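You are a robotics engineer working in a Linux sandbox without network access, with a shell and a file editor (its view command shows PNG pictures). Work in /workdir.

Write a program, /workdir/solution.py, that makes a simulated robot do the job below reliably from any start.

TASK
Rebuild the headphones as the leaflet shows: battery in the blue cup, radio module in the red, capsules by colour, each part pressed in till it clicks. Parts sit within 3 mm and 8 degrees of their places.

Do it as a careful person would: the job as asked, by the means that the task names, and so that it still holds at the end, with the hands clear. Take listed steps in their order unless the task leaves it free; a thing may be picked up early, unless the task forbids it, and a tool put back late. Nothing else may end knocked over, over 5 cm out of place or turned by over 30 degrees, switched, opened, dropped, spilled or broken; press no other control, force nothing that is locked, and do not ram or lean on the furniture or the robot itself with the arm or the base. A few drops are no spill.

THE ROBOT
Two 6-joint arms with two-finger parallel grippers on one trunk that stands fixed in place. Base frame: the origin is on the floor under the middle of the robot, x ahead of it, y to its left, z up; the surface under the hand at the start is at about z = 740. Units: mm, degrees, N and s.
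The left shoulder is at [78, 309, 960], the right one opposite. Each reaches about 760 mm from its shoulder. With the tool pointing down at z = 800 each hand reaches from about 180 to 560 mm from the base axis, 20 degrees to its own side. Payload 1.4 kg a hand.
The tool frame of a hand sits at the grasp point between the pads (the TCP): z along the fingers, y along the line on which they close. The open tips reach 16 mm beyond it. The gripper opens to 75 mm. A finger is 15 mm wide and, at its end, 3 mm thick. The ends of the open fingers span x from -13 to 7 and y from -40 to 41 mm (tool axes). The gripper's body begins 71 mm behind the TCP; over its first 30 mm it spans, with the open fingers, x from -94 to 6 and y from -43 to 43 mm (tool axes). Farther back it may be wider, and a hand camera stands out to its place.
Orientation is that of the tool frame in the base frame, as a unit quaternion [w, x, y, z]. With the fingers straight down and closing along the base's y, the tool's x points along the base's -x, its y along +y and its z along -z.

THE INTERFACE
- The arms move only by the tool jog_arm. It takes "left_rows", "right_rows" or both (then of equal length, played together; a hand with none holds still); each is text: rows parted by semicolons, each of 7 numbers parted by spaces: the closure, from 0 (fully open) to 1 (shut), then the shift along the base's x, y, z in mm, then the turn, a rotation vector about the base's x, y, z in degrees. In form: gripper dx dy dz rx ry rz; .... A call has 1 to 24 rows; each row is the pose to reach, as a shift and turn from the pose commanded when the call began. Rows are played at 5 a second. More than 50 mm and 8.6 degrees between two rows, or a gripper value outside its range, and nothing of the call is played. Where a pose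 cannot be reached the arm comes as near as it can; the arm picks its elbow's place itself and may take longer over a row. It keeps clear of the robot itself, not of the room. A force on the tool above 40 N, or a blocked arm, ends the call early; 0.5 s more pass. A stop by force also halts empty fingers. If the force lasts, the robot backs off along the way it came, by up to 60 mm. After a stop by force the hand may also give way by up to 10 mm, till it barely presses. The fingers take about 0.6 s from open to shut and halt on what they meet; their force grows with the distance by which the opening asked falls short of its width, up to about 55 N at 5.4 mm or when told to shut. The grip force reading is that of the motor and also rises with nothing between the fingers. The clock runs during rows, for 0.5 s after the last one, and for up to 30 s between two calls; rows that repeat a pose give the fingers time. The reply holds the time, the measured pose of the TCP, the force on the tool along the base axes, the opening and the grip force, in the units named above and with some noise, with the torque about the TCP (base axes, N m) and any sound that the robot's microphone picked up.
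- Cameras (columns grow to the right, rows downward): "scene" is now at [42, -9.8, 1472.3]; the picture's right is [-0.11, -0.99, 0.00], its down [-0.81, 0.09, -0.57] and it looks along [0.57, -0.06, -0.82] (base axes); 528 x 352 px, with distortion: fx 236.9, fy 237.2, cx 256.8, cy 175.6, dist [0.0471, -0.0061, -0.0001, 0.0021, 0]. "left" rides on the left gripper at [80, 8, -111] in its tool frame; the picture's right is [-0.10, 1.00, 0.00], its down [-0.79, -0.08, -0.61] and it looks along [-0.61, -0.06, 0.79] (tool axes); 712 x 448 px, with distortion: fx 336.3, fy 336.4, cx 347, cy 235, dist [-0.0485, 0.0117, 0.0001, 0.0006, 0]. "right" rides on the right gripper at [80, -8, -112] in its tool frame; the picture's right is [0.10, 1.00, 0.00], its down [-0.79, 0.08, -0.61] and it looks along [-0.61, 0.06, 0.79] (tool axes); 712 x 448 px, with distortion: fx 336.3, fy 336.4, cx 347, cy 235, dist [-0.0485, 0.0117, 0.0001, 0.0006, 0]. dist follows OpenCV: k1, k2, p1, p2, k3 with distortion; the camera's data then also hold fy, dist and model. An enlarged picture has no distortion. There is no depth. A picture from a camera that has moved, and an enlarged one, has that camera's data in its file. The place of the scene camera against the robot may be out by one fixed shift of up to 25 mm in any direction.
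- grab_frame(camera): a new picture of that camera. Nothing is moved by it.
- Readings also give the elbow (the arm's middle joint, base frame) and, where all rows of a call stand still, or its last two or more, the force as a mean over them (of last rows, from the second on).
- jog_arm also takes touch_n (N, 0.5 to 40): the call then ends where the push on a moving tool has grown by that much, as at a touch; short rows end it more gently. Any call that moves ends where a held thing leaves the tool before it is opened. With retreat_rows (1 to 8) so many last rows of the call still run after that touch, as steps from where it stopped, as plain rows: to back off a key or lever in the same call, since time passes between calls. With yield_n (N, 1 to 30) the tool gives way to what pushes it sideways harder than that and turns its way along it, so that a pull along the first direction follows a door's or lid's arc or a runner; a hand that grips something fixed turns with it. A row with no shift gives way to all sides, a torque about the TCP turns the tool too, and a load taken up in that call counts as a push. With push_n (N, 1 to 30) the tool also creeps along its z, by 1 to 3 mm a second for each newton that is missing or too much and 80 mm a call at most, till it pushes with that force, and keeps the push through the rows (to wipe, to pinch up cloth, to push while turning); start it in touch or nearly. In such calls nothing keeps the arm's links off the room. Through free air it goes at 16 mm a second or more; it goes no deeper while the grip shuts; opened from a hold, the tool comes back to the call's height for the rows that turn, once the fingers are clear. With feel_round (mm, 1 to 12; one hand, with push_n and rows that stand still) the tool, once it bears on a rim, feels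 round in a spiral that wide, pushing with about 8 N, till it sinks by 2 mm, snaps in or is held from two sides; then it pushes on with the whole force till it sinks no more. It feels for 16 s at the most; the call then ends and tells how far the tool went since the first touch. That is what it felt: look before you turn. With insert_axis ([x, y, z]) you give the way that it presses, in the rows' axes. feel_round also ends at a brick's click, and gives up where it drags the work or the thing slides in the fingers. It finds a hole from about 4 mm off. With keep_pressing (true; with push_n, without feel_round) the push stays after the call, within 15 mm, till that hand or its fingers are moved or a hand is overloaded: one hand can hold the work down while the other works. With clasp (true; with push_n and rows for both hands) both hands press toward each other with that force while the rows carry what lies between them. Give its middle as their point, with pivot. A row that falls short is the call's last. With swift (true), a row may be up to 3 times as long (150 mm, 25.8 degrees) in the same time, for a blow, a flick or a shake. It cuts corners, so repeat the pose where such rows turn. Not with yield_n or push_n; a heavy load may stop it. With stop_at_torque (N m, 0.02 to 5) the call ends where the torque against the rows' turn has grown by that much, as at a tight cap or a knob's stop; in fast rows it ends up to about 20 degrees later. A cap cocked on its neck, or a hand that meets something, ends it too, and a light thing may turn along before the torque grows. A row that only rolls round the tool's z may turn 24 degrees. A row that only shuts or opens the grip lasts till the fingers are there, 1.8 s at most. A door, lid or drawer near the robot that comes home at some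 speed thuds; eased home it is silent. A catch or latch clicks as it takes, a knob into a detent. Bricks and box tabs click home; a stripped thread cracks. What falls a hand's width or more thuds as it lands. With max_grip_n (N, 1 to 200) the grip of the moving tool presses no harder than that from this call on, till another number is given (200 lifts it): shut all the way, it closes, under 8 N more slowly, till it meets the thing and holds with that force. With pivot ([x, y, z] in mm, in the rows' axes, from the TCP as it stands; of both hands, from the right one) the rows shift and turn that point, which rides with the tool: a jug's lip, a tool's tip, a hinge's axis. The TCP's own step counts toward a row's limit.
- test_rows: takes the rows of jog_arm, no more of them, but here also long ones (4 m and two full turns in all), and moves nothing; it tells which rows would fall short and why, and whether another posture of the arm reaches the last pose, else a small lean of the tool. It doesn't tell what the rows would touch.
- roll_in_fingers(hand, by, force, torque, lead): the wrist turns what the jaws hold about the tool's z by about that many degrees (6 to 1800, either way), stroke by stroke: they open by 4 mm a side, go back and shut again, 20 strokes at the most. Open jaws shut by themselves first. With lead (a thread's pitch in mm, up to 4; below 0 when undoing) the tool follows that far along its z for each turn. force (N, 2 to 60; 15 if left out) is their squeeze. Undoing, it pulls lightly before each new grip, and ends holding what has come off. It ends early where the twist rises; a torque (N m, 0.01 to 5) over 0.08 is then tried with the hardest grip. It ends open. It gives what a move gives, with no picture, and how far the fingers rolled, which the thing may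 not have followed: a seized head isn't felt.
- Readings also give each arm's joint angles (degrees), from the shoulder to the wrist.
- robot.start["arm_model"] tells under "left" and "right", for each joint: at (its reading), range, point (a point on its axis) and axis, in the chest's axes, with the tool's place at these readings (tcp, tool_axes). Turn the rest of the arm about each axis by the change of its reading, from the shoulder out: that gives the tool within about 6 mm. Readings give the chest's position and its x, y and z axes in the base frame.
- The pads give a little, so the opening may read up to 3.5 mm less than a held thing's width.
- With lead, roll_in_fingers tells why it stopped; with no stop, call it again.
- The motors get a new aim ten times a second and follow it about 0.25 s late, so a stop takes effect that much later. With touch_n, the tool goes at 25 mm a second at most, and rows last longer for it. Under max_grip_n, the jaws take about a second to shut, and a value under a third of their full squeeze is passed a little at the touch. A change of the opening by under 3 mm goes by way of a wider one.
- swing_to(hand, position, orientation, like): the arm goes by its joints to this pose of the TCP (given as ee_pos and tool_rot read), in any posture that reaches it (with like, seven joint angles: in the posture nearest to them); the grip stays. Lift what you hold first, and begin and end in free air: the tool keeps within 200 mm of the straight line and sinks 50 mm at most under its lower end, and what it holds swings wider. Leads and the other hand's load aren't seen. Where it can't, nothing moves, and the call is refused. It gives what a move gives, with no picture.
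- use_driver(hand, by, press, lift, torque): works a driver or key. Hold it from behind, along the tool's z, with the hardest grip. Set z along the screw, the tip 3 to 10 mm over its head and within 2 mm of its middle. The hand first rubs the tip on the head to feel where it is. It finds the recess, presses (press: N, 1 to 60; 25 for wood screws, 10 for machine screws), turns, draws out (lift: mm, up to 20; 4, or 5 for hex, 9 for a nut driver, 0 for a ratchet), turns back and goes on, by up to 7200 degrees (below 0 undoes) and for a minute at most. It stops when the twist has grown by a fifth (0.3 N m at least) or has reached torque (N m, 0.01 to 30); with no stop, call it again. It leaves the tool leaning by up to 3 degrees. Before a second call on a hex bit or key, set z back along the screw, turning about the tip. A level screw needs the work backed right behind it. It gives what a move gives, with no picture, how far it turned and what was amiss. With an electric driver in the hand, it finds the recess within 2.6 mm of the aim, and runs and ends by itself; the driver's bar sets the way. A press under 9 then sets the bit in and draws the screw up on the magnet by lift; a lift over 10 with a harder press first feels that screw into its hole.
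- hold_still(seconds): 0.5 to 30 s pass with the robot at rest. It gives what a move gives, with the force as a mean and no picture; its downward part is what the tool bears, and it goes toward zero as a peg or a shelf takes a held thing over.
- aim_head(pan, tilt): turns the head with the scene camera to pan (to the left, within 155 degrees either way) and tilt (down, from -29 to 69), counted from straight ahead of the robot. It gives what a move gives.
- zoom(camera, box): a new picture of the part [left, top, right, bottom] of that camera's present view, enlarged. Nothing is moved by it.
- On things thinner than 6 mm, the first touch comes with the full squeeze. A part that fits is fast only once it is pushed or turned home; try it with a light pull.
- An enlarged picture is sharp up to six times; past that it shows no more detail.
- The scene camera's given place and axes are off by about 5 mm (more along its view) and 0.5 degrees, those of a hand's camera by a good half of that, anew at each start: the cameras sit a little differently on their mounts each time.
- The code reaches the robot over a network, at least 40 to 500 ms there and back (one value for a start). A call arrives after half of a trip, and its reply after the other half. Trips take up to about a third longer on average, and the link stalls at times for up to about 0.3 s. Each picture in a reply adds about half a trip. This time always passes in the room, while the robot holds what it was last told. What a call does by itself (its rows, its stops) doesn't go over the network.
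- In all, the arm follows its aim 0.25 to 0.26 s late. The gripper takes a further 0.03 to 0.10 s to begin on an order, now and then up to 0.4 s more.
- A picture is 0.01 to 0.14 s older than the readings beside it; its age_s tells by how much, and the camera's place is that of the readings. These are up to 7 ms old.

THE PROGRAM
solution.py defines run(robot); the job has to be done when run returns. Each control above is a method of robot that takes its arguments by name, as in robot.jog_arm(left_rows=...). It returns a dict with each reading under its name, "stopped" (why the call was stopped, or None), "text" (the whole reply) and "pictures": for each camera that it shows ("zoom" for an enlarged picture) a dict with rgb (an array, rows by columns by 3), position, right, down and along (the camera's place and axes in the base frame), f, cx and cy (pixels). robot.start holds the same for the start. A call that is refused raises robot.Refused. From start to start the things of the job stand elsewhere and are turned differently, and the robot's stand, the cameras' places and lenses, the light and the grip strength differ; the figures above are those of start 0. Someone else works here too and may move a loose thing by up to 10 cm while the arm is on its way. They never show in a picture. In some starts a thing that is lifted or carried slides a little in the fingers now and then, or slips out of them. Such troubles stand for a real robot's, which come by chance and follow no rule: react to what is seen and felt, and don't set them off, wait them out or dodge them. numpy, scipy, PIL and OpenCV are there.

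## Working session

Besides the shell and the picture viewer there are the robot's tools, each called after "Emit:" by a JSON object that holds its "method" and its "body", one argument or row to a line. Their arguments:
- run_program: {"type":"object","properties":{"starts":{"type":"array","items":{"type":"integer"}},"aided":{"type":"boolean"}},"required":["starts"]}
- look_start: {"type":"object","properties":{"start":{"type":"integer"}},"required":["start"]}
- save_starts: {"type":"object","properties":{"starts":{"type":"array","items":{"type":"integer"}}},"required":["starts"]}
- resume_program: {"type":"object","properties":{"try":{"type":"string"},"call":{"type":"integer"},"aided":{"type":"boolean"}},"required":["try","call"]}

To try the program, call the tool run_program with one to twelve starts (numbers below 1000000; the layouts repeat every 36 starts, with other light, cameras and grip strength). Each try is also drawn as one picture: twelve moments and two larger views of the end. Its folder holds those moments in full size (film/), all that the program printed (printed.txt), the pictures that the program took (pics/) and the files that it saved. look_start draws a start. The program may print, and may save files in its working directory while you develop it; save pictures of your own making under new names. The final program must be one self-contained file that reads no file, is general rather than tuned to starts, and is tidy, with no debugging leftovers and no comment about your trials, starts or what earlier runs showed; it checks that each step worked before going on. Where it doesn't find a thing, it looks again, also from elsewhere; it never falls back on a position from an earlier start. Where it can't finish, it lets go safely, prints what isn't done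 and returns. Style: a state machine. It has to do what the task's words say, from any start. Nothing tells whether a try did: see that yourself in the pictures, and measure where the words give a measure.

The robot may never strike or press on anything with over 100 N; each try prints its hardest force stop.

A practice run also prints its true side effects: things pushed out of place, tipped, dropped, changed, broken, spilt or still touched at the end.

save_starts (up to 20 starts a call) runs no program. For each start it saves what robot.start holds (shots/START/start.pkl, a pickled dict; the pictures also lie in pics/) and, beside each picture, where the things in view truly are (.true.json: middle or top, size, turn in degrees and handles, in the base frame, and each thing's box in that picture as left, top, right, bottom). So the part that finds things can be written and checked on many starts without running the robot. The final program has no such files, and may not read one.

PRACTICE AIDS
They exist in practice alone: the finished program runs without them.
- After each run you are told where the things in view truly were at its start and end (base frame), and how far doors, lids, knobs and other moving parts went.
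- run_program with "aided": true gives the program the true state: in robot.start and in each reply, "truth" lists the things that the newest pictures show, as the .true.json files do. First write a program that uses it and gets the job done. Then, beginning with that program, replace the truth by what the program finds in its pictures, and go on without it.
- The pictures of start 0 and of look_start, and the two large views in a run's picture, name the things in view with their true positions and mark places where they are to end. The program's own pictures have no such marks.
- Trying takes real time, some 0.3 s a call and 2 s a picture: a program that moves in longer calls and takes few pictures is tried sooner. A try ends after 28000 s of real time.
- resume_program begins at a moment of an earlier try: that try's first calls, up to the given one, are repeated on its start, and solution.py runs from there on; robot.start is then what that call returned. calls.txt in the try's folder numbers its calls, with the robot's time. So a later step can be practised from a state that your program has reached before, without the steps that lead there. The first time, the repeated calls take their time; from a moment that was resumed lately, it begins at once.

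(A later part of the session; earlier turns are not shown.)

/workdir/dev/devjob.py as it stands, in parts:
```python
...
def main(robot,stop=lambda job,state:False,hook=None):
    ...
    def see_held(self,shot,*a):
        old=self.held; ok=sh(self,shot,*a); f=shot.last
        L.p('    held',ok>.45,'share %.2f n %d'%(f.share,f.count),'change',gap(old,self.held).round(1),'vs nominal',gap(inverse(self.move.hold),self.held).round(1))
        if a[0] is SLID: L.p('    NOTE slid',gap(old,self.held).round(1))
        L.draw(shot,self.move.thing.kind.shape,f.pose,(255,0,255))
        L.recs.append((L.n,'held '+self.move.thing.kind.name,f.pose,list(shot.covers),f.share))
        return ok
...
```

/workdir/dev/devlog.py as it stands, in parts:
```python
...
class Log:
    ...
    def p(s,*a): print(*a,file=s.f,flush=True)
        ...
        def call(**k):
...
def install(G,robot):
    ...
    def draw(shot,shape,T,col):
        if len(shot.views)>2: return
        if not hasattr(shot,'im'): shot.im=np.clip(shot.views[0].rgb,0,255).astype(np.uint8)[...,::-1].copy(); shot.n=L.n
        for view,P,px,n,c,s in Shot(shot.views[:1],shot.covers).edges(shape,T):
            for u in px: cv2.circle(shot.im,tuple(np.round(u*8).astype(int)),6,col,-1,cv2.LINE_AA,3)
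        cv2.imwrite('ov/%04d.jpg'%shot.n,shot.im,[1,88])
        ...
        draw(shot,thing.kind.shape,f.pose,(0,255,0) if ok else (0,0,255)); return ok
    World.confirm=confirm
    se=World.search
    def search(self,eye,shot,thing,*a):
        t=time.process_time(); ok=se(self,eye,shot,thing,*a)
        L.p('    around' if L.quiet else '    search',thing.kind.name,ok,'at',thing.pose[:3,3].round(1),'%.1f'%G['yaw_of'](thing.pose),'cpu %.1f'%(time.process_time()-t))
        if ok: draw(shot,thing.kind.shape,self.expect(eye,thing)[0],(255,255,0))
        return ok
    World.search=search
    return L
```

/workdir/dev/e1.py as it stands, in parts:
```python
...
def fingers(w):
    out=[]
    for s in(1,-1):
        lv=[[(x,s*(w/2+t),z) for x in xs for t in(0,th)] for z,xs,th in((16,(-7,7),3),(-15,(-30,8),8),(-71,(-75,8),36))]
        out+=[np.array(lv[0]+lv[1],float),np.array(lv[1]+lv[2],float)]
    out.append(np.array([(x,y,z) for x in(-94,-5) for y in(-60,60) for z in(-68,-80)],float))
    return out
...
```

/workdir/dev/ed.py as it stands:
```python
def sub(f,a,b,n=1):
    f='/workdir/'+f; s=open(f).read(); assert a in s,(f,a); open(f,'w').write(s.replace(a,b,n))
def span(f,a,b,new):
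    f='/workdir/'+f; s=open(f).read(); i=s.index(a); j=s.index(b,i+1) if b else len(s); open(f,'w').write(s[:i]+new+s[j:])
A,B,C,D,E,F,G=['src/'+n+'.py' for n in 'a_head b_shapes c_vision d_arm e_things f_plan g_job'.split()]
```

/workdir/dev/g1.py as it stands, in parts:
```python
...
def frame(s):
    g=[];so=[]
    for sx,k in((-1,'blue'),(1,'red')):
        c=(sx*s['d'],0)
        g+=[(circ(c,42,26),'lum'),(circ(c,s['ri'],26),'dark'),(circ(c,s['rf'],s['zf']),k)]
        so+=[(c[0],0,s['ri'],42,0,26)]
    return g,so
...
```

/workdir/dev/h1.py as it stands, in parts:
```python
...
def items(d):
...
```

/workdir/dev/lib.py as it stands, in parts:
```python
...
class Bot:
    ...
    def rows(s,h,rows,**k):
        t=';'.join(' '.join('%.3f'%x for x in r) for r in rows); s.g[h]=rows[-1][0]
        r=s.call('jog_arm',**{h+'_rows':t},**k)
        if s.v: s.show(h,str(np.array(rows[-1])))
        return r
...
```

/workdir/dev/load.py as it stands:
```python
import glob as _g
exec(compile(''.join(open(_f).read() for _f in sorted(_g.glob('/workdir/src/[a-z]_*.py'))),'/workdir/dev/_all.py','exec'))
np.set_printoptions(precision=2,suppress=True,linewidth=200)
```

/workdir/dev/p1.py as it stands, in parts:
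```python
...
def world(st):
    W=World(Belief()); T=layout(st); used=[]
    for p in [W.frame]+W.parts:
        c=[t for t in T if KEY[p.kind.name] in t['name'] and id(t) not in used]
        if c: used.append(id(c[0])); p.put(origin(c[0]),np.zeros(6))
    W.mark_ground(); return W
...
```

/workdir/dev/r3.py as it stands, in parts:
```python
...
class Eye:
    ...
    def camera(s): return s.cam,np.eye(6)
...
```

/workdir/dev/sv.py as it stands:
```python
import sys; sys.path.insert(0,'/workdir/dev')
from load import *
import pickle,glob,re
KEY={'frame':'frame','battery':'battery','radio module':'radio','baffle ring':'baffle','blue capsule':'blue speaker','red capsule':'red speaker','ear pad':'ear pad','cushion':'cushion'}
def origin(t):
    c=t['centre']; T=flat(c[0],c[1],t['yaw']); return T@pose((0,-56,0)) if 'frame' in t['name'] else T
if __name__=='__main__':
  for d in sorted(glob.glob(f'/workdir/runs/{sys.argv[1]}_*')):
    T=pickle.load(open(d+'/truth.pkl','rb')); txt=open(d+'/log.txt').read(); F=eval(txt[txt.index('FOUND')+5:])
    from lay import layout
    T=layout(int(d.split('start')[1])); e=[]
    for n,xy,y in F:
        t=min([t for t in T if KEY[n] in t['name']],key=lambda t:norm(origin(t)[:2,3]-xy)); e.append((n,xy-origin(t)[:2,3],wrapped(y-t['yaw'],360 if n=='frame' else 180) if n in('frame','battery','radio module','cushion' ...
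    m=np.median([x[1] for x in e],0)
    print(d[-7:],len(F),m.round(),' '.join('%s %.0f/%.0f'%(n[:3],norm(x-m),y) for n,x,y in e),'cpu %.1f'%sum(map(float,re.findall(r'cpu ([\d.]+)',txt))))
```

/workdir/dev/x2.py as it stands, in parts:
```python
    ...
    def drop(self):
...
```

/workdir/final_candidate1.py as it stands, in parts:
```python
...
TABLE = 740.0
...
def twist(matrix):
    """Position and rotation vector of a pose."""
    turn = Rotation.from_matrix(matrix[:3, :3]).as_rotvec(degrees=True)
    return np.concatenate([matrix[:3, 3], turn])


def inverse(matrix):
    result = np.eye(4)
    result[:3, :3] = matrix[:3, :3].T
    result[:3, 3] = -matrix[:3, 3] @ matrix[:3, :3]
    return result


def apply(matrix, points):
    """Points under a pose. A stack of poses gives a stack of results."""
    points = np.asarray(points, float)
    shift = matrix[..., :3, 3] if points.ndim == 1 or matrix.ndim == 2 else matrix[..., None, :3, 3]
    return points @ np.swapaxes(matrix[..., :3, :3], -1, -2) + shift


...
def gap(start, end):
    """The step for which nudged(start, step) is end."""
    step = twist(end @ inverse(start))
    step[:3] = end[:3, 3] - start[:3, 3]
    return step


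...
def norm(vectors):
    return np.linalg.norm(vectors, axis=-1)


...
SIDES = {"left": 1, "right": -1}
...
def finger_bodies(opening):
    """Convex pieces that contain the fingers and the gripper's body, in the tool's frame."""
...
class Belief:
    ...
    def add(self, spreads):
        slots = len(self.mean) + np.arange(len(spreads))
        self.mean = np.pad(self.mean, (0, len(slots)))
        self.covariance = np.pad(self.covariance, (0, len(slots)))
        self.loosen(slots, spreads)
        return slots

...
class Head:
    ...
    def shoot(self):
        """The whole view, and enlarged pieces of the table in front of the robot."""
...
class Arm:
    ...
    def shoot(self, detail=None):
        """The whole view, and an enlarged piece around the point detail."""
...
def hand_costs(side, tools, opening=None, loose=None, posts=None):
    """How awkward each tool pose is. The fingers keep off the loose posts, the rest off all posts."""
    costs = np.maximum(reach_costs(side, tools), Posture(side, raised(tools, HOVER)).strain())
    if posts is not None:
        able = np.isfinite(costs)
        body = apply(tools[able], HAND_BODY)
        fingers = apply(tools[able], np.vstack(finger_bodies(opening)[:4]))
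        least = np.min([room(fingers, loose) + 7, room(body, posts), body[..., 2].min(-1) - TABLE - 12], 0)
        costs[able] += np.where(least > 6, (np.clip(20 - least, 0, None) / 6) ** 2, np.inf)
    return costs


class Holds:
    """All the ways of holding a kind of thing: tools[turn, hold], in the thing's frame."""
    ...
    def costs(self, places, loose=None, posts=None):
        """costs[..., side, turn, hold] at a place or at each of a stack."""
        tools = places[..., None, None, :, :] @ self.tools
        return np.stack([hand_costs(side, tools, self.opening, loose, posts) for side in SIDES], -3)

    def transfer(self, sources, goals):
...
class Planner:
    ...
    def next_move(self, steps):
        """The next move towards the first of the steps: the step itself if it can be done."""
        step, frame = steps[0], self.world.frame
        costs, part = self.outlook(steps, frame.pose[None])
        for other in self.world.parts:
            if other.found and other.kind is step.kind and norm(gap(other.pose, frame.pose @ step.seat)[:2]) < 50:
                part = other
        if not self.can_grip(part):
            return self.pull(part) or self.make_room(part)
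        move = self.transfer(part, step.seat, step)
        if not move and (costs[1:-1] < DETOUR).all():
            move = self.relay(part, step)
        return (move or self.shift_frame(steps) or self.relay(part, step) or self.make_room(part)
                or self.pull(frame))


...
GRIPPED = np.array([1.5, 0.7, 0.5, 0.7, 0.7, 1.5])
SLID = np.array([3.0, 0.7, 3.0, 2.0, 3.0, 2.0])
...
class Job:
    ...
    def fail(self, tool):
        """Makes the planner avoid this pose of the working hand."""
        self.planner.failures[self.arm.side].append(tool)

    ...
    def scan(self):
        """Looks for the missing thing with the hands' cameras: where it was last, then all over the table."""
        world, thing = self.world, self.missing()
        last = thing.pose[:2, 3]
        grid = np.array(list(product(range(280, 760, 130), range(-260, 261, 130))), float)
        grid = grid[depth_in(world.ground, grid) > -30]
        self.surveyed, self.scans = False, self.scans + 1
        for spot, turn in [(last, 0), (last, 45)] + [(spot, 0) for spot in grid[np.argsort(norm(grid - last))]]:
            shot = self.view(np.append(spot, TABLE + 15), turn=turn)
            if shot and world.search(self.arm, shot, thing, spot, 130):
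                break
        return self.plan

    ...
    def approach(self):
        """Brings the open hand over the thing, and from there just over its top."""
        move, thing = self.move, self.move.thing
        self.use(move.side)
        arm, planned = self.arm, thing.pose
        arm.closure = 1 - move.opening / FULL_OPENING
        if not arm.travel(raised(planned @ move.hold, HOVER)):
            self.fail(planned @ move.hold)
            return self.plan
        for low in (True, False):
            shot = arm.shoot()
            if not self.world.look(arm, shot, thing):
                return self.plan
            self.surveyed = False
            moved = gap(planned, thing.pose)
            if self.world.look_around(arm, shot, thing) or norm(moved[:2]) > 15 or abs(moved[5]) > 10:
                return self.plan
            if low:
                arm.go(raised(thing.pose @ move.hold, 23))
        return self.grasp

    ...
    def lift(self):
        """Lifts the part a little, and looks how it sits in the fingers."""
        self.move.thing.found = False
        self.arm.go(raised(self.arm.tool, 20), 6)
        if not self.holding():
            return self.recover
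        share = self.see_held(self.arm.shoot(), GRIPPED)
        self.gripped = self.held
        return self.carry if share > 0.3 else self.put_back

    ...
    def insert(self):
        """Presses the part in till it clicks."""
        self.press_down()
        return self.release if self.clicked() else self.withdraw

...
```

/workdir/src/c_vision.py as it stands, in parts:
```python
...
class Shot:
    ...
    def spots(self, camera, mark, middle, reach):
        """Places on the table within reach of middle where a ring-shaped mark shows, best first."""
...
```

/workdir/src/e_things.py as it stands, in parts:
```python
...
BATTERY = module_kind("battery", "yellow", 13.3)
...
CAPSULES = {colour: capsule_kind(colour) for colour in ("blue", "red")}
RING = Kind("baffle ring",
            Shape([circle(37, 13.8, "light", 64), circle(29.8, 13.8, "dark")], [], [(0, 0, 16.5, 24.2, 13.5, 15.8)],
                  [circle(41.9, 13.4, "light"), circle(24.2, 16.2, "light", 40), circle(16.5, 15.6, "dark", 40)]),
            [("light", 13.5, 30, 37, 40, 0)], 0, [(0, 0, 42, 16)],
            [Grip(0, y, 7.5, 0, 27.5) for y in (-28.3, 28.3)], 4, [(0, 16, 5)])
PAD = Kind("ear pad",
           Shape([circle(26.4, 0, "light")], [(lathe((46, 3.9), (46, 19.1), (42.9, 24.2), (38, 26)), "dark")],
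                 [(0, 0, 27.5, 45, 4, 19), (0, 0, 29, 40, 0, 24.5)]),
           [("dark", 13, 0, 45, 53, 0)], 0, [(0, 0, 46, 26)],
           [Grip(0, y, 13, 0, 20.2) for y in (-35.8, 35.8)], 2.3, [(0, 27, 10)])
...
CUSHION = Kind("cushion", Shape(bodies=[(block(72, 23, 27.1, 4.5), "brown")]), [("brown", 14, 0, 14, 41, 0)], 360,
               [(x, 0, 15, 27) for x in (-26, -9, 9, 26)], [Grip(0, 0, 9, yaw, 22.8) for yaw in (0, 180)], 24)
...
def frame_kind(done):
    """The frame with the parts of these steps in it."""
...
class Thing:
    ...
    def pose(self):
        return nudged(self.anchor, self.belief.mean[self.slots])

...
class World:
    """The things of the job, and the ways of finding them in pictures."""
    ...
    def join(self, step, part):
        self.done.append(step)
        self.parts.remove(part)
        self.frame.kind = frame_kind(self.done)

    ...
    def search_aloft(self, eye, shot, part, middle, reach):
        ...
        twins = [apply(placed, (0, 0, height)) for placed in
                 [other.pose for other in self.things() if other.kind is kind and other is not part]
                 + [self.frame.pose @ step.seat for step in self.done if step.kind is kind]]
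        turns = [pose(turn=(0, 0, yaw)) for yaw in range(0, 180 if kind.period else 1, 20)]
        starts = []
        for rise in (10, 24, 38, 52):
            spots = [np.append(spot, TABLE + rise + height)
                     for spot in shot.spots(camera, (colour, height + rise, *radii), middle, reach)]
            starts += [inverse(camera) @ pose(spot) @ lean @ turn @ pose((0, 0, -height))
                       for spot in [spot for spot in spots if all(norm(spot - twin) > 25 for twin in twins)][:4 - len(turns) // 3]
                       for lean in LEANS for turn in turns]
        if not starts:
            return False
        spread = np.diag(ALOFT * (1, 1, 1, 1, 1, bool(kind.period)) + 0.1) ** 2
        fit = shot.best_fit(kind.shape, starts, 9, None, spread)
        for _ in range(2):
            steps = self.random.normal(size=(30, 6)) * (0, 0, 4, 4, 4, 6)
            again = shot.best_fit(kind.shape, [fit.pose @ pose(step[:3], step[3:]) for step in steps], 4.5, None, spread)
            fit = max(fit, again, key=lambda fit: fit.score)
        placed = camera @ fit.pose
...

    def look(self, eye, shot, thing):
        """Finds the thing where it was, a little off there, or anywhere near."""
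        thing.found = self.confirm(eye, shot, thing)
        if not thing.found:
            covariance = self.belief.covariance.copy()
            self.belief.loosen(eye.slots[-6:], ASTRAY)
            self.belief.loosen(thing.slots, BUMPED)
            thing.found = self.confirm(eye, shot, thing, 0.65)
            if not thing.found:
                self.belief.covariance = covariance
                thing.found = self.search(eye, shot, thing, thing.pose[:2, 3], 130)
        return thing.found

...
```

View /workdir/a.png

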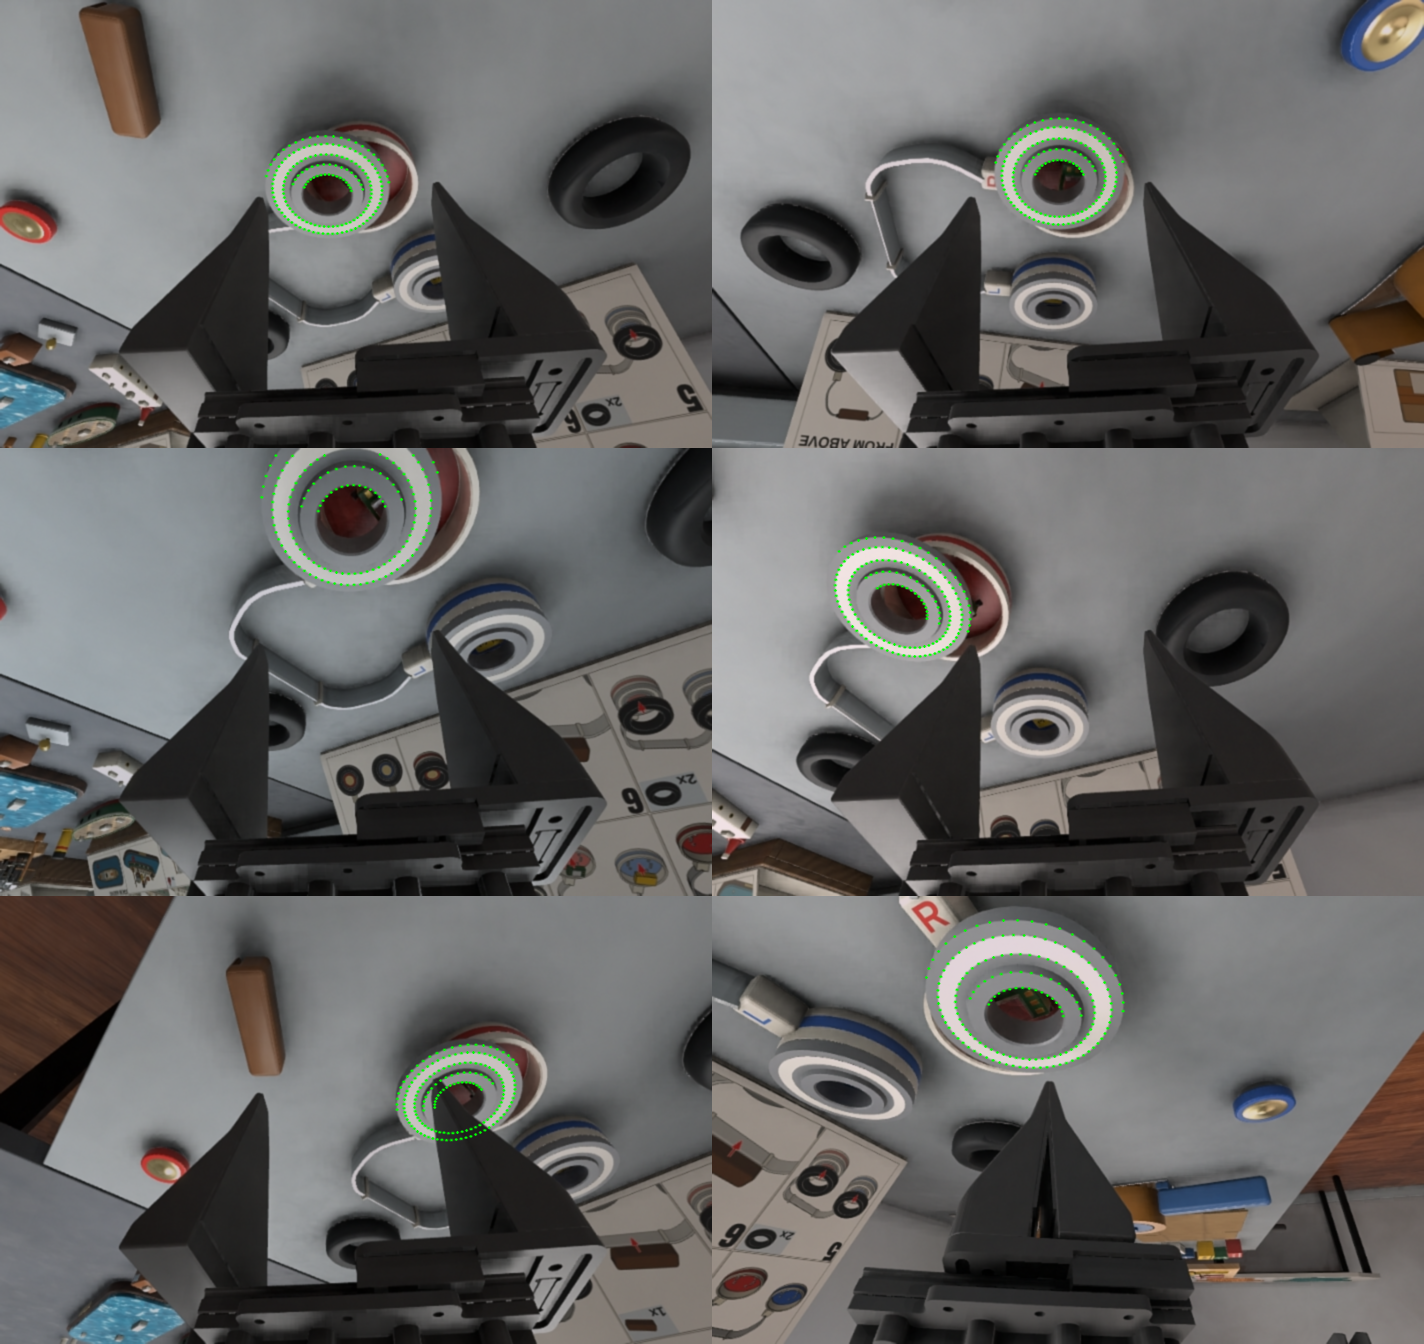

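```bash
cd /workdir/dev; python3 - <<'E'
from ed import *
sub(E,'''            starts += [inverse(camera) @ pose(spot) @ lean @ turn @ pose((0, 0, -height))
                       for spot in [spot for spot in spots if all(norm(spot - twin) > 25 for twin in twins)][:4 - len(turns) // 3]
                       for lean in LEANS for turn in turns]
''','''            spots = [spot for spot in spots if all(norm(spot - twin) > 25 for twin in twins)]
            starts += [inverse(camera) @ pose(spot) @ lean @ turn @ pose((0, 0, -height))
                       for spot, lean, turn in product(spots[:2 if kind.period else 6], LEANS, turns)]
''')
sub(E,'''    def look(self, eye, shot, thing):''','''    def seek(self, eye, shot, thing, middle):
        """Looks for a lost thing near middle. Unless it plainly lies flat, it may lie on another."""
        return (self.search(eye, shot, thing, middle, 130, 0.85)
                or thing is not self.frame and self.search_aloft(eye, shot, thing, middle, 130)
                or self.search(eye, shot, thing, middle, 130))

    def look(self, eye, shot, thing):''')
sub(G,'if shot and world.search(self.arm, shot, thing, spot, 130):','if shot and world.seek(self.arm, shot, thing, spot):')
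sub(G,'''            if not self.world.look(arm, shot, thing):
                return self.plan
''','''            if not self.world.look(arm, shot, thing):
                self.fail(planned @ move.hold)
                return self.plan
''')
sub(G,'share = self.see_held(self.arm.shoot(), GRIPPED)','share = self.see_held(self.arm.shoot(), SLID if self.move.thing.aloft else GRIPPED)')
sub(F,'''        for other in self.world.parts:
            if other.found and other.kind is step.kind and norm(gap(other.pose, frame.pose @ step.seat)[:2]) < 50:
                part = other
''','''        part = next((other for other in self.world.parts if other.found and other.aloft and other.kind is step.kind), part)
''')
sub(F,'''        costs[able] += np.where(least > 6, (np.clip(20 - least, 0, None) / 6) ** 2, np.inf)
    return costs
''','''        clear = (least > 6) & (fingers[..., 2].min(-1) > TABLE)
        costs[able] += np.where(clear, (np.clip(20 - least, 0, None) / 6) ** 2, np.inf)
    return costs + (np.degrees(tools[..., 2, 1]) / 12) ** 2
''')
E
python3 - <<'E'
import sys; sys.path.insert(0,'/workdir/dev')
from load import *
for k in (BATTERY,RING,PAD,CUSHION,CAPSULES['red'],frame_kind([])):
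    h=Holds(k); f=apply(h.tools[0],np.vstack(finger_bodies(h.opening)[:4])); print(k.name,f[...,2].min(-1).round(1)[:14])
E
cat > drop.py <<'E'
"""dev-only: lets held parts go on their way, to practise the recovery"""
import numpy as np, random, zlib
def make(kinds,prob=1.0,most=6,late=0.5,seed=0):
    def hook(L,job):
        import load
        rnd=random.Random(zlib.crc32(repr(L.start['left_ee_pos']).encode())+seed); call=job.link.call; st={'armed':False,'seen':set(),'n':0}
        carry=job.carry
        def carry2():
            m=job.move; key=id(m.step)
            st['armed']=m.step is not None and key not in st['seen'] and any(k in m.thing.kind.name for k in kinds) and st['n']<most
            if st['armed']: st['seen'].add(key); st['armed']=rnd.random()<prob
            r=carry(); st['armed']=False; return r
        carry2.__name__='carry'; job.carry=carry2
        def call2(control,**k):
            if control=='jog_arm' and st['armed']:
                (name,text),=k.items(); rows=[r.split() for r in text.split(';')]; P=np.array(rows,float)[:,1:3]
                if len(rows)>6 and np.linalg.norm(P[-1])>40:
                    st['armed']=False; st['n']+=1; want=rnd.uniform(*late); i=int(np.argmin(abs(np.linalg.norm(P-P[-1],axis=1)-want)+1e-3*np.arange(len(P))))
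                    op='%.3f'%(1-(job.move.width+8)/75); i=min(i,19); rows+= [rows[-1]]*2
                    new=rows[:i]+[[op]+r[1:] for r in rows[i:i+2]]+[['1']+rows[i+1][1:]]*3
                    L.p('    NOTE DROP',job.move.thing.kind.name,'%.0f before the seat'%want)
                    r=call(control,**{name:';'.join(' '.join(x) for x in new)}); r['stopped']='dropped'; st['report']=job.move.thing.kind.name; return r
            r=call(control,**k)
            if control=='grab_frame' and st.get('report'):
                from sv import KEY
                ts=[t for t in L.truth if KEY[st['report']] in t['name']]; p=job.move.thing.pose[:3,3]
                if ts:
                    t=min(ts,key=lambda t:np.linalg.norm(t['centre']-p)); L.p('    NOTE lies',t['centre'],'tilt',t.get('tilt')); st['report']=None
            return r
        job.link.call=call2
    return hook
E
python3 - <<'E'
s=open('/workdir/dev/devlog.py').read()
s=s.replace("    World.search=search\n","""    World.search=search
    sa=World.search_aloft
    def search_aloft(self,eye,shot,thing,*a):
        t=time.process_time(); shot.last=None; ok=sa(self,eye,shot,thing,*a); f=shot.last
        L.p('    NOTE aloft' if ok else '    aloft',thing.kind.name,ok,f and '%.2f %d'%(f.share,f.count),f and twist(eye.camera()[0]@f.pose).round(1),'cpu %.1f'%(time.process_time()-t))
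        if f: draw(shot,thing.kind.shape,f.pose,(255,255,0) if ok else (0,128,255))
        return ok
    World.search_aloft=search_aloft
""")
open('/workdir/dev/devlog.py','w').write(s)
E
cat > /workdir/solution.py <<'F'
import sys; sys.path.insert(0,'/workdir/dev')
import devjob, drop
def run(robot): devjob.main(robot,hook=drop.make(('ring','pad'),late=(15,110)))
F
python3 p1.py 0 1 2 3; grep -m3 TRUTH ../runs/033_start84/log.txt; cat ../shots/*/pics/000_scene.true.json | head -c 700
```

```text
battery [2.2 2.6 3.  2.7 2.3 2.1 1.9 5.  5.4 5.8 5.5 5.1 4.9 4.7]
baffle ring [6.7 7.1 7.5 7.2 6.8 6.6 6.4 6.7 7.1 7.5 7.2 6.8 6.6 6.4]
ear pad [12.2 12.6 13.  12.7 12.3 12.1 11.9 12.2 12.6 13.  12.7 12.3 12.1 11.9]
cushion [8.2 8.6 9.  8.7 8.3 8.1 7.9 8.2 8.6 9.  8.7 8.3 8.1 7.9]
red capsule [ 9.2  9.6 10.   9.7  9.3  9.1  8.9]
frame [8.2 8.6 9.  8.7 8.3 8.1 7.9 8.2 8.6 9.  8.7 8.3 8.1 7.9]
0 l0 r0 l0 r0 l0 r0 l0 r0 [move frame r19 -26,-141,92] r0 3s
1 l10 r0 l0 r0 l0 r0 l32 r0 [move frame r19 -42,-15,-60] r0 2s
2 r0 r0 l0 r0 r10 r0 l10 r0 r0 0s
3 r19 [move frame r10 -107,18,-57] r19x l0 r0 l0 r0 l32 [pull ear p r45 -137,-26,0] r10 [move cushi r0 5,-64,58] l32 4s
    TRUTH bare headphone frame [491.0, -48.0, 753.0] 92.0 0 [740.0, 766.0] [ 0. 56. 13.]
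    TRUTH headphone battery [550.0, -108.0, 751.0] 93.0 0 [744.0, 757.0] [-62.   -0.9  11. ]
    TRUTH bare headphone frame [493.0, -48.0, 753.0] 92.0 0 [740.0, 766.0] [ 0. 56. 13.]
{"time_s": 0.0, "things": [{"name": "bare headphone frame", "centre": [492.0, -20.0, 753.0], "size": [210.0, 196.0, 26.0], "yaw": -84.0, "tilt": 0, "foot_top_z": [740.0, 766.0], "box": [215, 161, 277, 215]}, {"name": "headphone battery", "centre": [446.0, 140.0, 746.0], "size": [34.0, 22.0, 13.0], "yaw": 76.0, "tilt": 0, "foot_top_z": [740.0, 753.0], "box": [192, 198, 203, 206]}, {"name": "radio module", "centre": [340.0, -41.0, 746.0], "size": [34.0, 22.0, 13.0], "yaw": 5.0, "tilt": 0, "foot_top_z": [740.0, 753.0], "box": [249, 220, 258, 232]}, {"name": "baffle ring", "centre": [427.0, 242.0, 748.0], "size": [84.0, 84.0, 16.0], "yaw": 85.0, "tilt": 0, "foot_top_z": [740.0, 756.0], "box": [1
```

```bash
cd /workdir/dev; python3 - <<'E'
from ed import *
sub(F,'''    return costs + (np.degrees(tools[..., 2, 1]) / 12) ** 2
''','''    return costs
''')
sub(F,'''        return np.stack([hand_costs(side, tools, self.opening, loose, posts) for side in SIDES], -3)
''','''        rolled = (np.degrees(tools[..., 2, 1]) / 12) ** 2
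        return np.stack([hand_costs(side, tools, self.opening, loose, posts) + rolled for side in SIDES], -3)
''')
E
python3 p1.py 3 24 28 2>&1 | tail -4
```

```text
    ~~~~~~~~~~~~~^^
  File "/workdir/dev/_all.py", line 1057, in mark_ground
  File "/workdir/dev/_all.py", line 166, in hull_of
TypeError: 'NoneType' object is not subscriptable
```

Emit:
{"method": "run_program", "body": {
  "starts": [24,28,26,31,33,2],
  "aided": true
}}

```text
start 24: the program ran to its end; ended at 719 s after 498 calls; force stops 0; side effects: none; picture: runs/036_start24/film.png
truly, at the start (base frame, mm): bare headphone frame middle [601.0, 50.0, 753.0], turned -90.0 degrees; headphone battery middle [415.0, 215.0, 746.0], turned -137.0 degrees; radio module middle [384.0, -36.0, 746.0], turned 31.0 degrees; baffle ring middle [538.0, 241.0, 748.0], turned 45.0 degrees; blue speaker capsule middle [435.0, 327.0, 748.0], turned 164.0 degrees; ear pad middle [687.0, 246.0, 753.0], turned 89.0 degrees; baffle ring middle [517.0, -124.0, 748.0], turned -3.0 degrees; red speaker capsule middle [417.0, -140.0, 748.0], turned 101.0 degrees; ear pad middle [645.0, -157.0, 753.0], turned -144.0 degrees; headband cushion middle [481.0, -242.0, 753.0], turned 34.0 degrees; wheelhouse roof middle [545.0, -322.0, 751.0], turned -70.0 degrees; wheelhouse middle [530.0, -395.0, 755.0], turned -105.0 degrees; deckhouse middle [675.0, -365.0, 755.0], turned -28.0 degrees
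truly, at the end (base frame, mm): bare headphone frame middle [491.0, -54.0, 753.0], turned 6.0 degrees; baffle ring middle [434.0, -116.0, 769.0], turned 92.0 degrees; blue speaker capsule middle [434.0, -116.0, 778.0], turned 177.0 degrees; ear pad middle [434.0, -116.0, 788.0], turned 148.0 degrees; baffle ring middle [560.0, -103.0, 769.0], turned 83.0 degrees; red speaker capsule middle [560.0, -103.0, 778.0], turned -133.0 degrees; ear pad middle [560.0, -103.0, 788.0], turned -4.0 degrees; headband cushion middle [482.0, 34.0, 756.0], turned 6.0 degrees; brown carton right bottom flap middle [460.0, 710.0, 744.0], turned to -0.0 degrees (shut 90.0, open 0.0); wheelhouse middle [530.0, -395.0, 755.0], turned -105.0 degrees; brown carton back bottom flap middle [456.0, 740.0, 751.0], turned to 0.0 degrees (shut 90.0, open 0.0); blue tape gun middle [564.0, 499.0, 769.0], turned 10.0 degrees; model sea base middle [572.0, -620.0, 756.0], turned -90.0 degrees; wheelhouse roof middle [545.0, -322.0, 751.0], turned -70.0 degrees; brown carton back wall middle [540.0, 740.0, 751.0], turned to 178.0 degrees (shut 90.0, open 0.0)
truly, parts that move: brown carton right bottom flap turns from 90 (shut) to 0 (open) degrees: -0 at the start, -0 to -0 on the way, -0 at the end; brown carton back bottom flap turns from 90 (shut) to 0 (open) degrees: 0 at the start, 0 to 0 on the way, 0 at the end; brown carton right wall turns from 90 (shut) to 0 (open) degrees: 2 at the start, 2 to 2 on the way, 2 at the end; brown carton back wall turns from 90 (shut) to 0 (open) degrees: 178 at the start, 178 to 178 on the way, 178 at the end; brown carton back top flap turns from 90 (shut) to 0 (open) degrees: 0 at the start, 0 to 0 on the way, 0 at the end
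The headphones are rebuilt.

start 28: the program ran to its end; ended at 731 s after 496 calls; force stops 0; side effects: none; picture: runs/036_start28/film.png
truly, at the start (base frame, mm): bare headphone frame middle [538.0, 14.0, 753.0], turned -178.0 degrees; headphone battery middle [365.0, 86.0, 746.0], turned 64.0 degrees; radio module middle [297.0, -85.0, 746.0], turned 89.0 degrees; baffle ring middle [440.0, 188.0, 748.0], turned -10.0 degrees; blue speaker capsule middle [338.0, 220.0, 748.0], turned 128.0 degrees; ear pad middle [582.0, 230.0, 753.0], turned -42.0 degrees; baffle ring middle [450.0, -181.0, 748.0], turned 172.0 degrees; red speaker capsule middle [342.0, -190.0, 748.0], turned -89.0 degrees; ear pad middle [580.0, -161.0, 753.0], turned -81.0 degrees; headband cushion middle [325.0, -7.0, 753.0], turned 135.0 degrees; blue tape gun middle [464.0, 449.0, 769.0], turned 10.0 degrees; wheelhouse roof middle [445.0, -372.0, 751.0], turned -70.0 degrees; brown carton right bottom flap middle [360.0, 660.0, 744.0], turned to -0.0 degrees (shut 90.0, open 0.0); brown carton back bottom flap middle [356.0, 690.0, 751.0], turned to 0.0 degrees (shut 90.0, open 0.0); brown carton right wall middle [440.0, 660.0, 744.0], turned to 2.0 degrees (shut 90.0, open 0.0); wheelhouse middle [430.0, -445.0, 755.0], turned -105.0 degrees
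truly, at the end (base frame, mm): bare headphone frame middle [535.0, 21.0, 753.0], turned 178.0 degrees; baffle ring middle [600.0, 75.0, 769.0], turned 1.0 degrees; blue speaker capsule middle [600.0, 75.0, 778.0], turned 67.0 degrees; ear pad middle [600.0, 75.0, 788.0], turned -76.0 degrees; baffle ring middle [474.0, 79.0, 769.0], turned -160.0 degrees; red speaker capsule middle [474.0, 79.0, 778.0], turned -4.0 degrees; ear pad middle [474.0, 79.0, 788.0], turned -10.0 degrees; headband cushion middle [532.0, -67.0, 756.0], turned 178.0 degrees; brown carton right bottom flap middle [360.0, 660.0, 744.0], turned to -0.0 degrees (shut 90.0, open 0.0); wheelhouse middle [430.0, -445.0, 755.0], turned -105.0 degrees; brown carton back bottom flap middle [356.0, 690.0, 751.0], turned to 0.0 degrees (shut 90.0, open 0.0); blue tape gun middle [464.0, 449.0, 769.0], turned 10.0 degrees; brown carton right wall middle [440.0, 660.0, 744.0], turned to 2.0 degrees (shut 90.0, open 0.0); wheelhouse roof middle [445.0, -372.0, 751.0], turned -70.0 degrees; brown carton back wall middle [440.0, 690.0, 751.0], turned to 178.0 degrees (shut 90.0, open 0.0); model sea base middle [472.0, -670.0, 756.0], turned -90.0 degrees
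truly, parts that move: brown carton right bottom flap turns from 90 (shut) to 0 (open) degrees: -0 at the start, -0 to -0 on the way, -0 at the end; brown carton back bottom flap turns from 90 (shut) to 0 (open) degrees: 0 at the start, 0 to 0 on the way, 0 at the end; brown carton right wall turns from 90 (shut) to 0 (open) degrees: 2 at the start, 2 to 2 on the way, 2 at the end; brown carton back wall turns from 90 (shut) to 0 (open) degrees: 178 at the start, 178 to 178 on the way, 178 at the end; brown carton back top flap turns from 90 (shut) to 0 (open) degrees: 0 at the start, 0 to 0 on the way, 0 at the end
The headphones are rebuilt.

start 26: the program ran to its end; ended at 718 s after 453 calls; force stops 0; side effects: none; picture: runs/036_start26/film.png
truly, at the start (base frame, mm): bare headphone frame middle [471.0, -9.0, 753.0], turned -98.0 degrees; headphone battery middle [287.0, 36.0, 746.0], turned 42.0 degrees; radio module middle [290.0, -113.0, 746.0], turned -173.0 degrees; baffle ring middle [381.0, 228.0, 748.0], turned -1.0 degrees; blue speaker capsule middle [261.0, 183.0, 748.0], turned -104.0 degrees; ear pad middle [507.0, 222.0, 753.0], turned -50.0 degrees; baffle ring middle [389.0, -321.0, 748.0], turned 90.0 degrees; red speaker capsule middle [322.0, -185.0, 748.0], turned -22.0 degrees; ear pad middle [522.0, -250.0, 753.0], turned 106.0 degrees; headband cushion middle [277.0, -41.0, 753.0], turned -96.0 degrees; wheelhouse roof middle [395.0, -422.0, 751.0], turned -70.0 degrees; wheelhouse middle [380.0, -495.0, 755.0], turned -105.0 degrees; deckhouse middle [525.0, -465.0, 755.0], turned -28.0 degrees; headphone leaflet middle [726.0, -48.0, 873.0], turned -96.0 degrees
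truly, at the end (base frame, mm): bare headphone frame middle [386.0, 59.0, 753.0], turned -53.0 degrees; baffle ring middle [304.0, 75.0, 769.0], turned 101.0 degrees; blue speaker capsule middle [304.0, 75.0, 778.0], turned 19.0 degrees; ear pad middle [304.0, 75.0, 788.0], turned -137.0 degrees; baffle ring middle [380.0, -25.0, 769.0], turned -155.0 degrees; red speaker capsule middle [380.0, -25.0, 778.0], turned -79.0 degrees; ear pad middle [380.0, -25.0, 788.0], turned -133.0 degrees; headband cushion middle [457.0, 112.0, 756.0], turned -53.0 degrees; brown carton right bottom flap middle [310.0, 610.0, 744.0], turned to -0.0 degrees (shut 90.0, open 0.0); wheelhouse middle [380.0, -495.0, 755.0], turned -105.0 degrees; brown carton back bottom flap middle [306.0, 640.0, 751.0], turned to 0.0 degrees (shut 90.0, open 0.0); brown carton right wall middle [390.0, 610.0, 744.0], turned to 2.0 degrees (shut 90.0, open 0.0); wheelhouse roof middle [395.0, -422.0, 751.0], turned -70.0 degrees; brown carton back wall middle [390.0, 640.0, 751.0], turned to 178.0 degrees (shut 90.0, open 0.0); blue tape gun middle [414.0, 399.0, 769.0], turned 10.0 degrees; brown carton back top flap middle [474.0, 640.0, 751.0], turned to 0.0 degrees (shut 90.0, open 0.0)
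truly, parts that move: brown carton right wall turns from 90 (shut) to 0 (open) degrees: 2 at the start, 2 to 2 on the way, 2 at the end; brown carton back wall turns from 90 (shut) to 0 (open) degrees: 178 at the start, 178 to 178 on the way, 178 at the end; brown carton right top flap turns from 90 (shut) to 0 (open) degrees: -0 at the start, -0 to -0 on the way, -0 at the end; brown carton back top flap turns from 90 (shut) to 0 (open) degrees: 0 at the start, 0 to 0 on the way, 0 at the end; brown carton right bottom flap turns from 90 (shut) to 0 (open) degrees: -0 at the start, -0 to -0 on the way, -0 at the end; brown carton back bottom flap turns from 90 (shut) to 0 (open) degrees: 0 at the start, 0 to 0 on the way, 0 at the end
The headphones are rebuilt.

start 31: the program ran to its end; ended at 3135 s after 1995 calls; force stops 0; side effects: none; picture: runs/036_start31/film.png
truly, at the start (base frame, mm): bare headphone frame middle [517.0, 8.0, 753.0], turned -92.0 degrees; headphone battery middle [358.0, 192.0, 746.0], turned 88.0 degrees; radio module middle [327.0, -20.0, 746.0], turned -101.0 degrees; baffle ring middle [446.0, 200.0, 748.0], turned 108.0 degrees; blue speaker capsule middle [318.0, 296.0, 748.0], turned 60.0 degrees; ear pad middle [582.0, 231.0, 753.0], turned -142.0 degrees; baffle ring middle [451.0, -178.0, 748.0], turned 73.0 degrees; red speaker capsule middle [328.0, -121.0, 748.0], turned 178.0 degrees; ear pad middle [608.0, -173.0, 753.0], turned -87.0 degrees; headband cushion middle [317.0, 98.0, 753.0], turned 35.0 degrees; wheelhouse roof middle [445.0, -372.0, 751.0], turned -70.0 degrees; wheelhouse middle [430.0, -445.0, 755.0], turned -105.0 degrees; blue tape gun middle [464.0, 449.0, 769.0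], turned 10.0 degrees; deckhouse middle [575.0, -415.0, 755.0], turned -28.0 degrees
truly, at the end (base frame, mm): bare headphone frame middle [532.0, 23.0, 753.0], turned -84.0 degrees; baffle ring middle [470.0, 80.0, 769.0], turned 142.0 degrees; blue speaker capsule middle [470.0, 80.0, 778.0], turned 74.0 degrees; ear pad middle [470.0, 80.0, 788.0], turned -154.0 degrees; baffle ring middle [483.0, -46.0, 769.0], turned 61.0 degrees; red speaker capsule middle [483.0, -46.0, 778.0], turned -66.0 degrees; ear pad middle [516.0, -142.0, 753.0], turned 69.0 degrees; headband cushion middle [317.0, 98.0, 753.0], turned 35.0 degrees; brown carton right bottom flap middle [360.0, 660.0, 744.0], turned to -0.0 degrees (shut 90.0, open 0.0); wheelhouse middle [430.0, -445.0, 755.0], turned -105.0 degrees; brown carton back bottom flap middle [356.0, 690.0, 751.0], turned to 0.0 degrees (shut 90.0, open 0.0); blue tape gun middle [464.0, 449.0, 769.0], turned 10.0 degrees; brown carton right wall middle [440.0, 660.0, 744.0], turned to 2.0 degrees (shut 90.0, open 0.0); brown carton back wall middle [440.0, 690.0, 751.0], turned to 178.0 degrees (shut 90.0, open 0.0); wheelhouse roof middle [445.0, -372.0, 751.0], turned -70.0 degrees; model sea base middle [472.0, -670.0, 756.0], turned -90.0 degrees
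truly, parts that move: brown carton back wall turns from 90 (shut) to 0 (open) degrees: 178 at the start, 178 to 178 on the way, 178 at the end; brown carton right top flap turns from 90 (shut) to 0 (open) degrees: -0 at the start, -0 to -0 on the way, -0 at the end; brown carton back top flap turns from 90 (shut) to 0 (open) degrees: 0 at the start, 0 to 0 on the way, 0 at the end; brown carton front bottom flap turns from 90 (shut) to 0 (open) degrees: 0 at the start, 0 to 0 on the way, 0 at the end; brown carton right bottom flap turns from 90 (shut) to 0 (open) degrees: -0 at the start, -0 to -0 on the way, -0 at the end; brown carton back bottom flap turns from 90 (shut) to 0 (open) degrees: 0 at the start, 0 to 0 on the way, 0 at the end; brown carton right wall turns from 90 (shut) to 0 (open) degrees: 2 at the start, 2 to 2 on the way, 2 at the end
Not done: ear pad (red), cushion (band)

start 33: the program ran to its end; ended at 673 s after 442 calls; force stops 0; side effects: none; picture: runs/036_start33/film.png
truly, at the start (base frame, mm): bare headphone frame middle [499.0, 88.0, 753.0], turned -91.0 degrees; headphone battery middle [303.0, 257.0, 746.0], turned 158.0 degrees; radio module middle [335.0, 18.0, 746.0], turned 15.0 degrees; baffle ring middle [433.0, 293.0, 748.0], turned -86.0 degrees; blue speaker capsule middle [285.0, 372.0, 748.0], turned -12.0 degrees; ear pad middle [591.0, 296.0, 753.0], turned 131.0 degrees; baffle ring middle [418.0, -79.0, 748.0], turned 179.0 degrees; red speaker capsule middle [262.0, -136.0, 748.0], turned 73.0 degrees; ear pad middle [566.0, -120.0, 753.0], turned -48.0 degrees; headband cushion middle [321.0, 114.0, 753.0], turned -40.0 degrees; wheelhouse roof middle [445.0, -272.0, 751.0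], turned -70.0 degrees; wheelhouse middle [430.0, -345.0, 755.0], turned -105.0 degrees; blue tape gun middle [464.0, 549.0, 769.0], turned 10.0 degrees
truly, at the end (base frame, mm): bare headphone frame middle [470.0, 233.0, 753.0], turned -17.0 degrees; baffle ring middle [394.0, 197.0, 769.0], turned -18.0 degrees; blue speaker capsule middle [394.0, 197.0, 778.0], turned 32.0 degrees; ear pad middle [394.0, 197.0, 788.0], turned 133.0 degrees; baffle ring middle [514.0, 161.0, 769.0], turned -111.0 degrees; red speaker capsule middle [514.0, 161.0, 778.0], turned 176.0 degrees; ear pad middle [514.0, 161.0, 788.0], turned 62.0 degrees; headband cushion middle [496.0, 317.0, 756.0], turned -17.0 degrees; blue tape gun middle [464.0, 549.0, 769.0], turned 10.0 degrees; model sea base middle [472.0, -570.0, 756.0], turned -90.0 degrees; wheelhouse middle [430.0, -345.0, 755.0], turned -105.0 degrees; brown carton back bottom flap middle [356.0, 790.0, 751.0], turned to 0.0 degrees (shut 90.0, open 0.0); brown carton right wall middle [440.0, 760.0, 744.0], turned to 2.0 degrees (shut 90.0, open 0.0); wheelhouse roof middle [445.0, -272.0, 751.0], turned -70.0 degrees; brown carton back wall middle [440.0, 790.0, 751.0], turned to 178.0 degrees (shut 90.0, open 0.0); model hull middle [625.0, -570.0, 760.0], turned -88.0 degrees
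truly, parts that move: brown carton back bottom flap turns from 90 (shut) to 0 (open) degrees: 0 at the start, 0 to 0 on the way, 0 at the end; brown carton right wall turns from 90 (shut) to 0 (open) degrees: 2 at the start, 2 to 2 on the way, 2 at the end; brown carton back wall turns from 90 (shut) to 0 (open) degrees: 178 at the start, 178 to 178 on the way, 178 at the end; brown carton right bottom flap turns from 90 (shut) to 0 (open) degrees: -0 at the start, -0 to -0 on the way, -0 at the end
The headphones are rebuilt.

start 2: the program ran to its end; ended at 785 s after 437 calls; force stops 0; side effects: none; picture: runs/036_start2/film.png
truly, at the start (base frame, mm): bare headphone frame middle [468.0, -113.0, 753.0], turned -90.0 degrees; headphone battery middle [304.0, -56.0, 746.0], turned 81.0 degrees; radio module middle [237.0, -102.0, 746.0], turned -166.0 degrees; baffle ring middle [395.0, 145.0, 748.0], turned 65.0 degrees; blue speaker capsule middle [261.0, 124.0, 748.0], turned -25.0 degrees; ear pad middle [535.0, 82.0, 753.0], turned -70.0 degrees; baffle ring middle [359.0, -312.0, 748.0], turned 50.0 degrees; red speaker capsule middle [250.0, -242.0, 748.0], turned 75.0 degrees; ear pad middle [490.0, -298.0, 753.0], turned 168.0 degrees; headband cushion middle [299.0, 32.0, 753.0], turned -104.0 degrees; wheelhouse roof middle [395.0, -472.0, 751.0], turned -70.0 degrees; wheelhouse middle [380.0, -545.0, 755.0], turned -105.0 degrees; deckhouse middle [525.0, -515.0, 755.0], turned -28.0 degrees; blue tape gun middle [414.0, 349.0, 769.0], turned 10.0 degrees
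truly, at the end (base frame, mm): bare headphone frame middle [472.0, -121.0, 753.0], turned -89.0 degrees; baffle ring middle [415.0, -60.0, 769.0], turned -56.0 degrees; blue speaker capsule middle [415.0, -60.0, 778.0], turned -96.0 degrees; ear pad middle [415.0, -60.0, 788.0], turned -94.0 degrees; baffle ring middle [418.0, -186.0, 769.0], turned 100.0 degrees; red speaker capsule middle [418.0, -186.0, 778.0], turned 64.0 degrees; ear pad middle [418.0, -186.0, 788.0], turned -53.0 degrees; headband cushion middle [561.0, -119.0, 756.0], turned -89.0 degrees; brown carton right bottom flap middle [310.0, 560.0, 744.0], turned to -0.0 degrees (shut 90.0, open 0.0); brown carton back bottom flap middle [306.0, 590.0, 751.0], turned to 0.0 degrees (shut 90.0, open 0.0); wheelhouse middle [380.0, -545.0, 755.0], turned -105.0 degrees; wheelhouse roof middle [395.0, -472.0, 751.0], turned -70.0 degrees; brown carton right wall middle [390.0, 560.0, 744.0], turned to 2.0 degrees (shut 90.0, open 0.0); brown carton back wall middle [390.0, 590.0, 751.0], turned to 178.0 degrees (shut 90.0, open 0.0); brown carton front bottom flap middle [306.0, 730.0, 742.0], turned to 0.0 degrees (shut 90.0, open 0.0); brown carton back top flap middle [474.0, 590.0, 751.0], turned to 0.0 degrees (shut 90.0, open 0.0)
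truly, parts that move: brown carton back bottom flap turns from 90 (shut) to 0 (open) degrees: 0 at the start, 0 to 0 on the way, 0 at the end; brown carton front bottom flap turns from 90 (shut) to 0 (open) degrees: 0 at the start, 0 to 0 on the way, 0 at the end; brown carton left bottom flap turns from 90 (shut) to 0 (open) degrees: 0 at the start, 0 to 0 on the way, 0 at the end; brown carton left wall turns from 90 (shut) to 0 (open) degrees: 2 at the start, 2 to 2 on the way, 2 at the end; brown carton right bottom flap turns from 90 (shut) to 0 (open) degrees: -0 at the start, -0 to -0 on the way, -0 at the end; brown carton right wall turns from 90 (shut) to 0 (open) degrees: 2 at the start, 2 to 2 on the way, 2 at the end; brown carton back wall turns from 90 (shut) to 0 (open) degrees: 178 at the start, 178 to 178 on the way, 178 at the end; brown carton back top flap turns from 90 (shut) to 0 (open) degrees: 0 at the start, 0 to 0 on the way, 0 at the end
The headphones are rebuilt.
```

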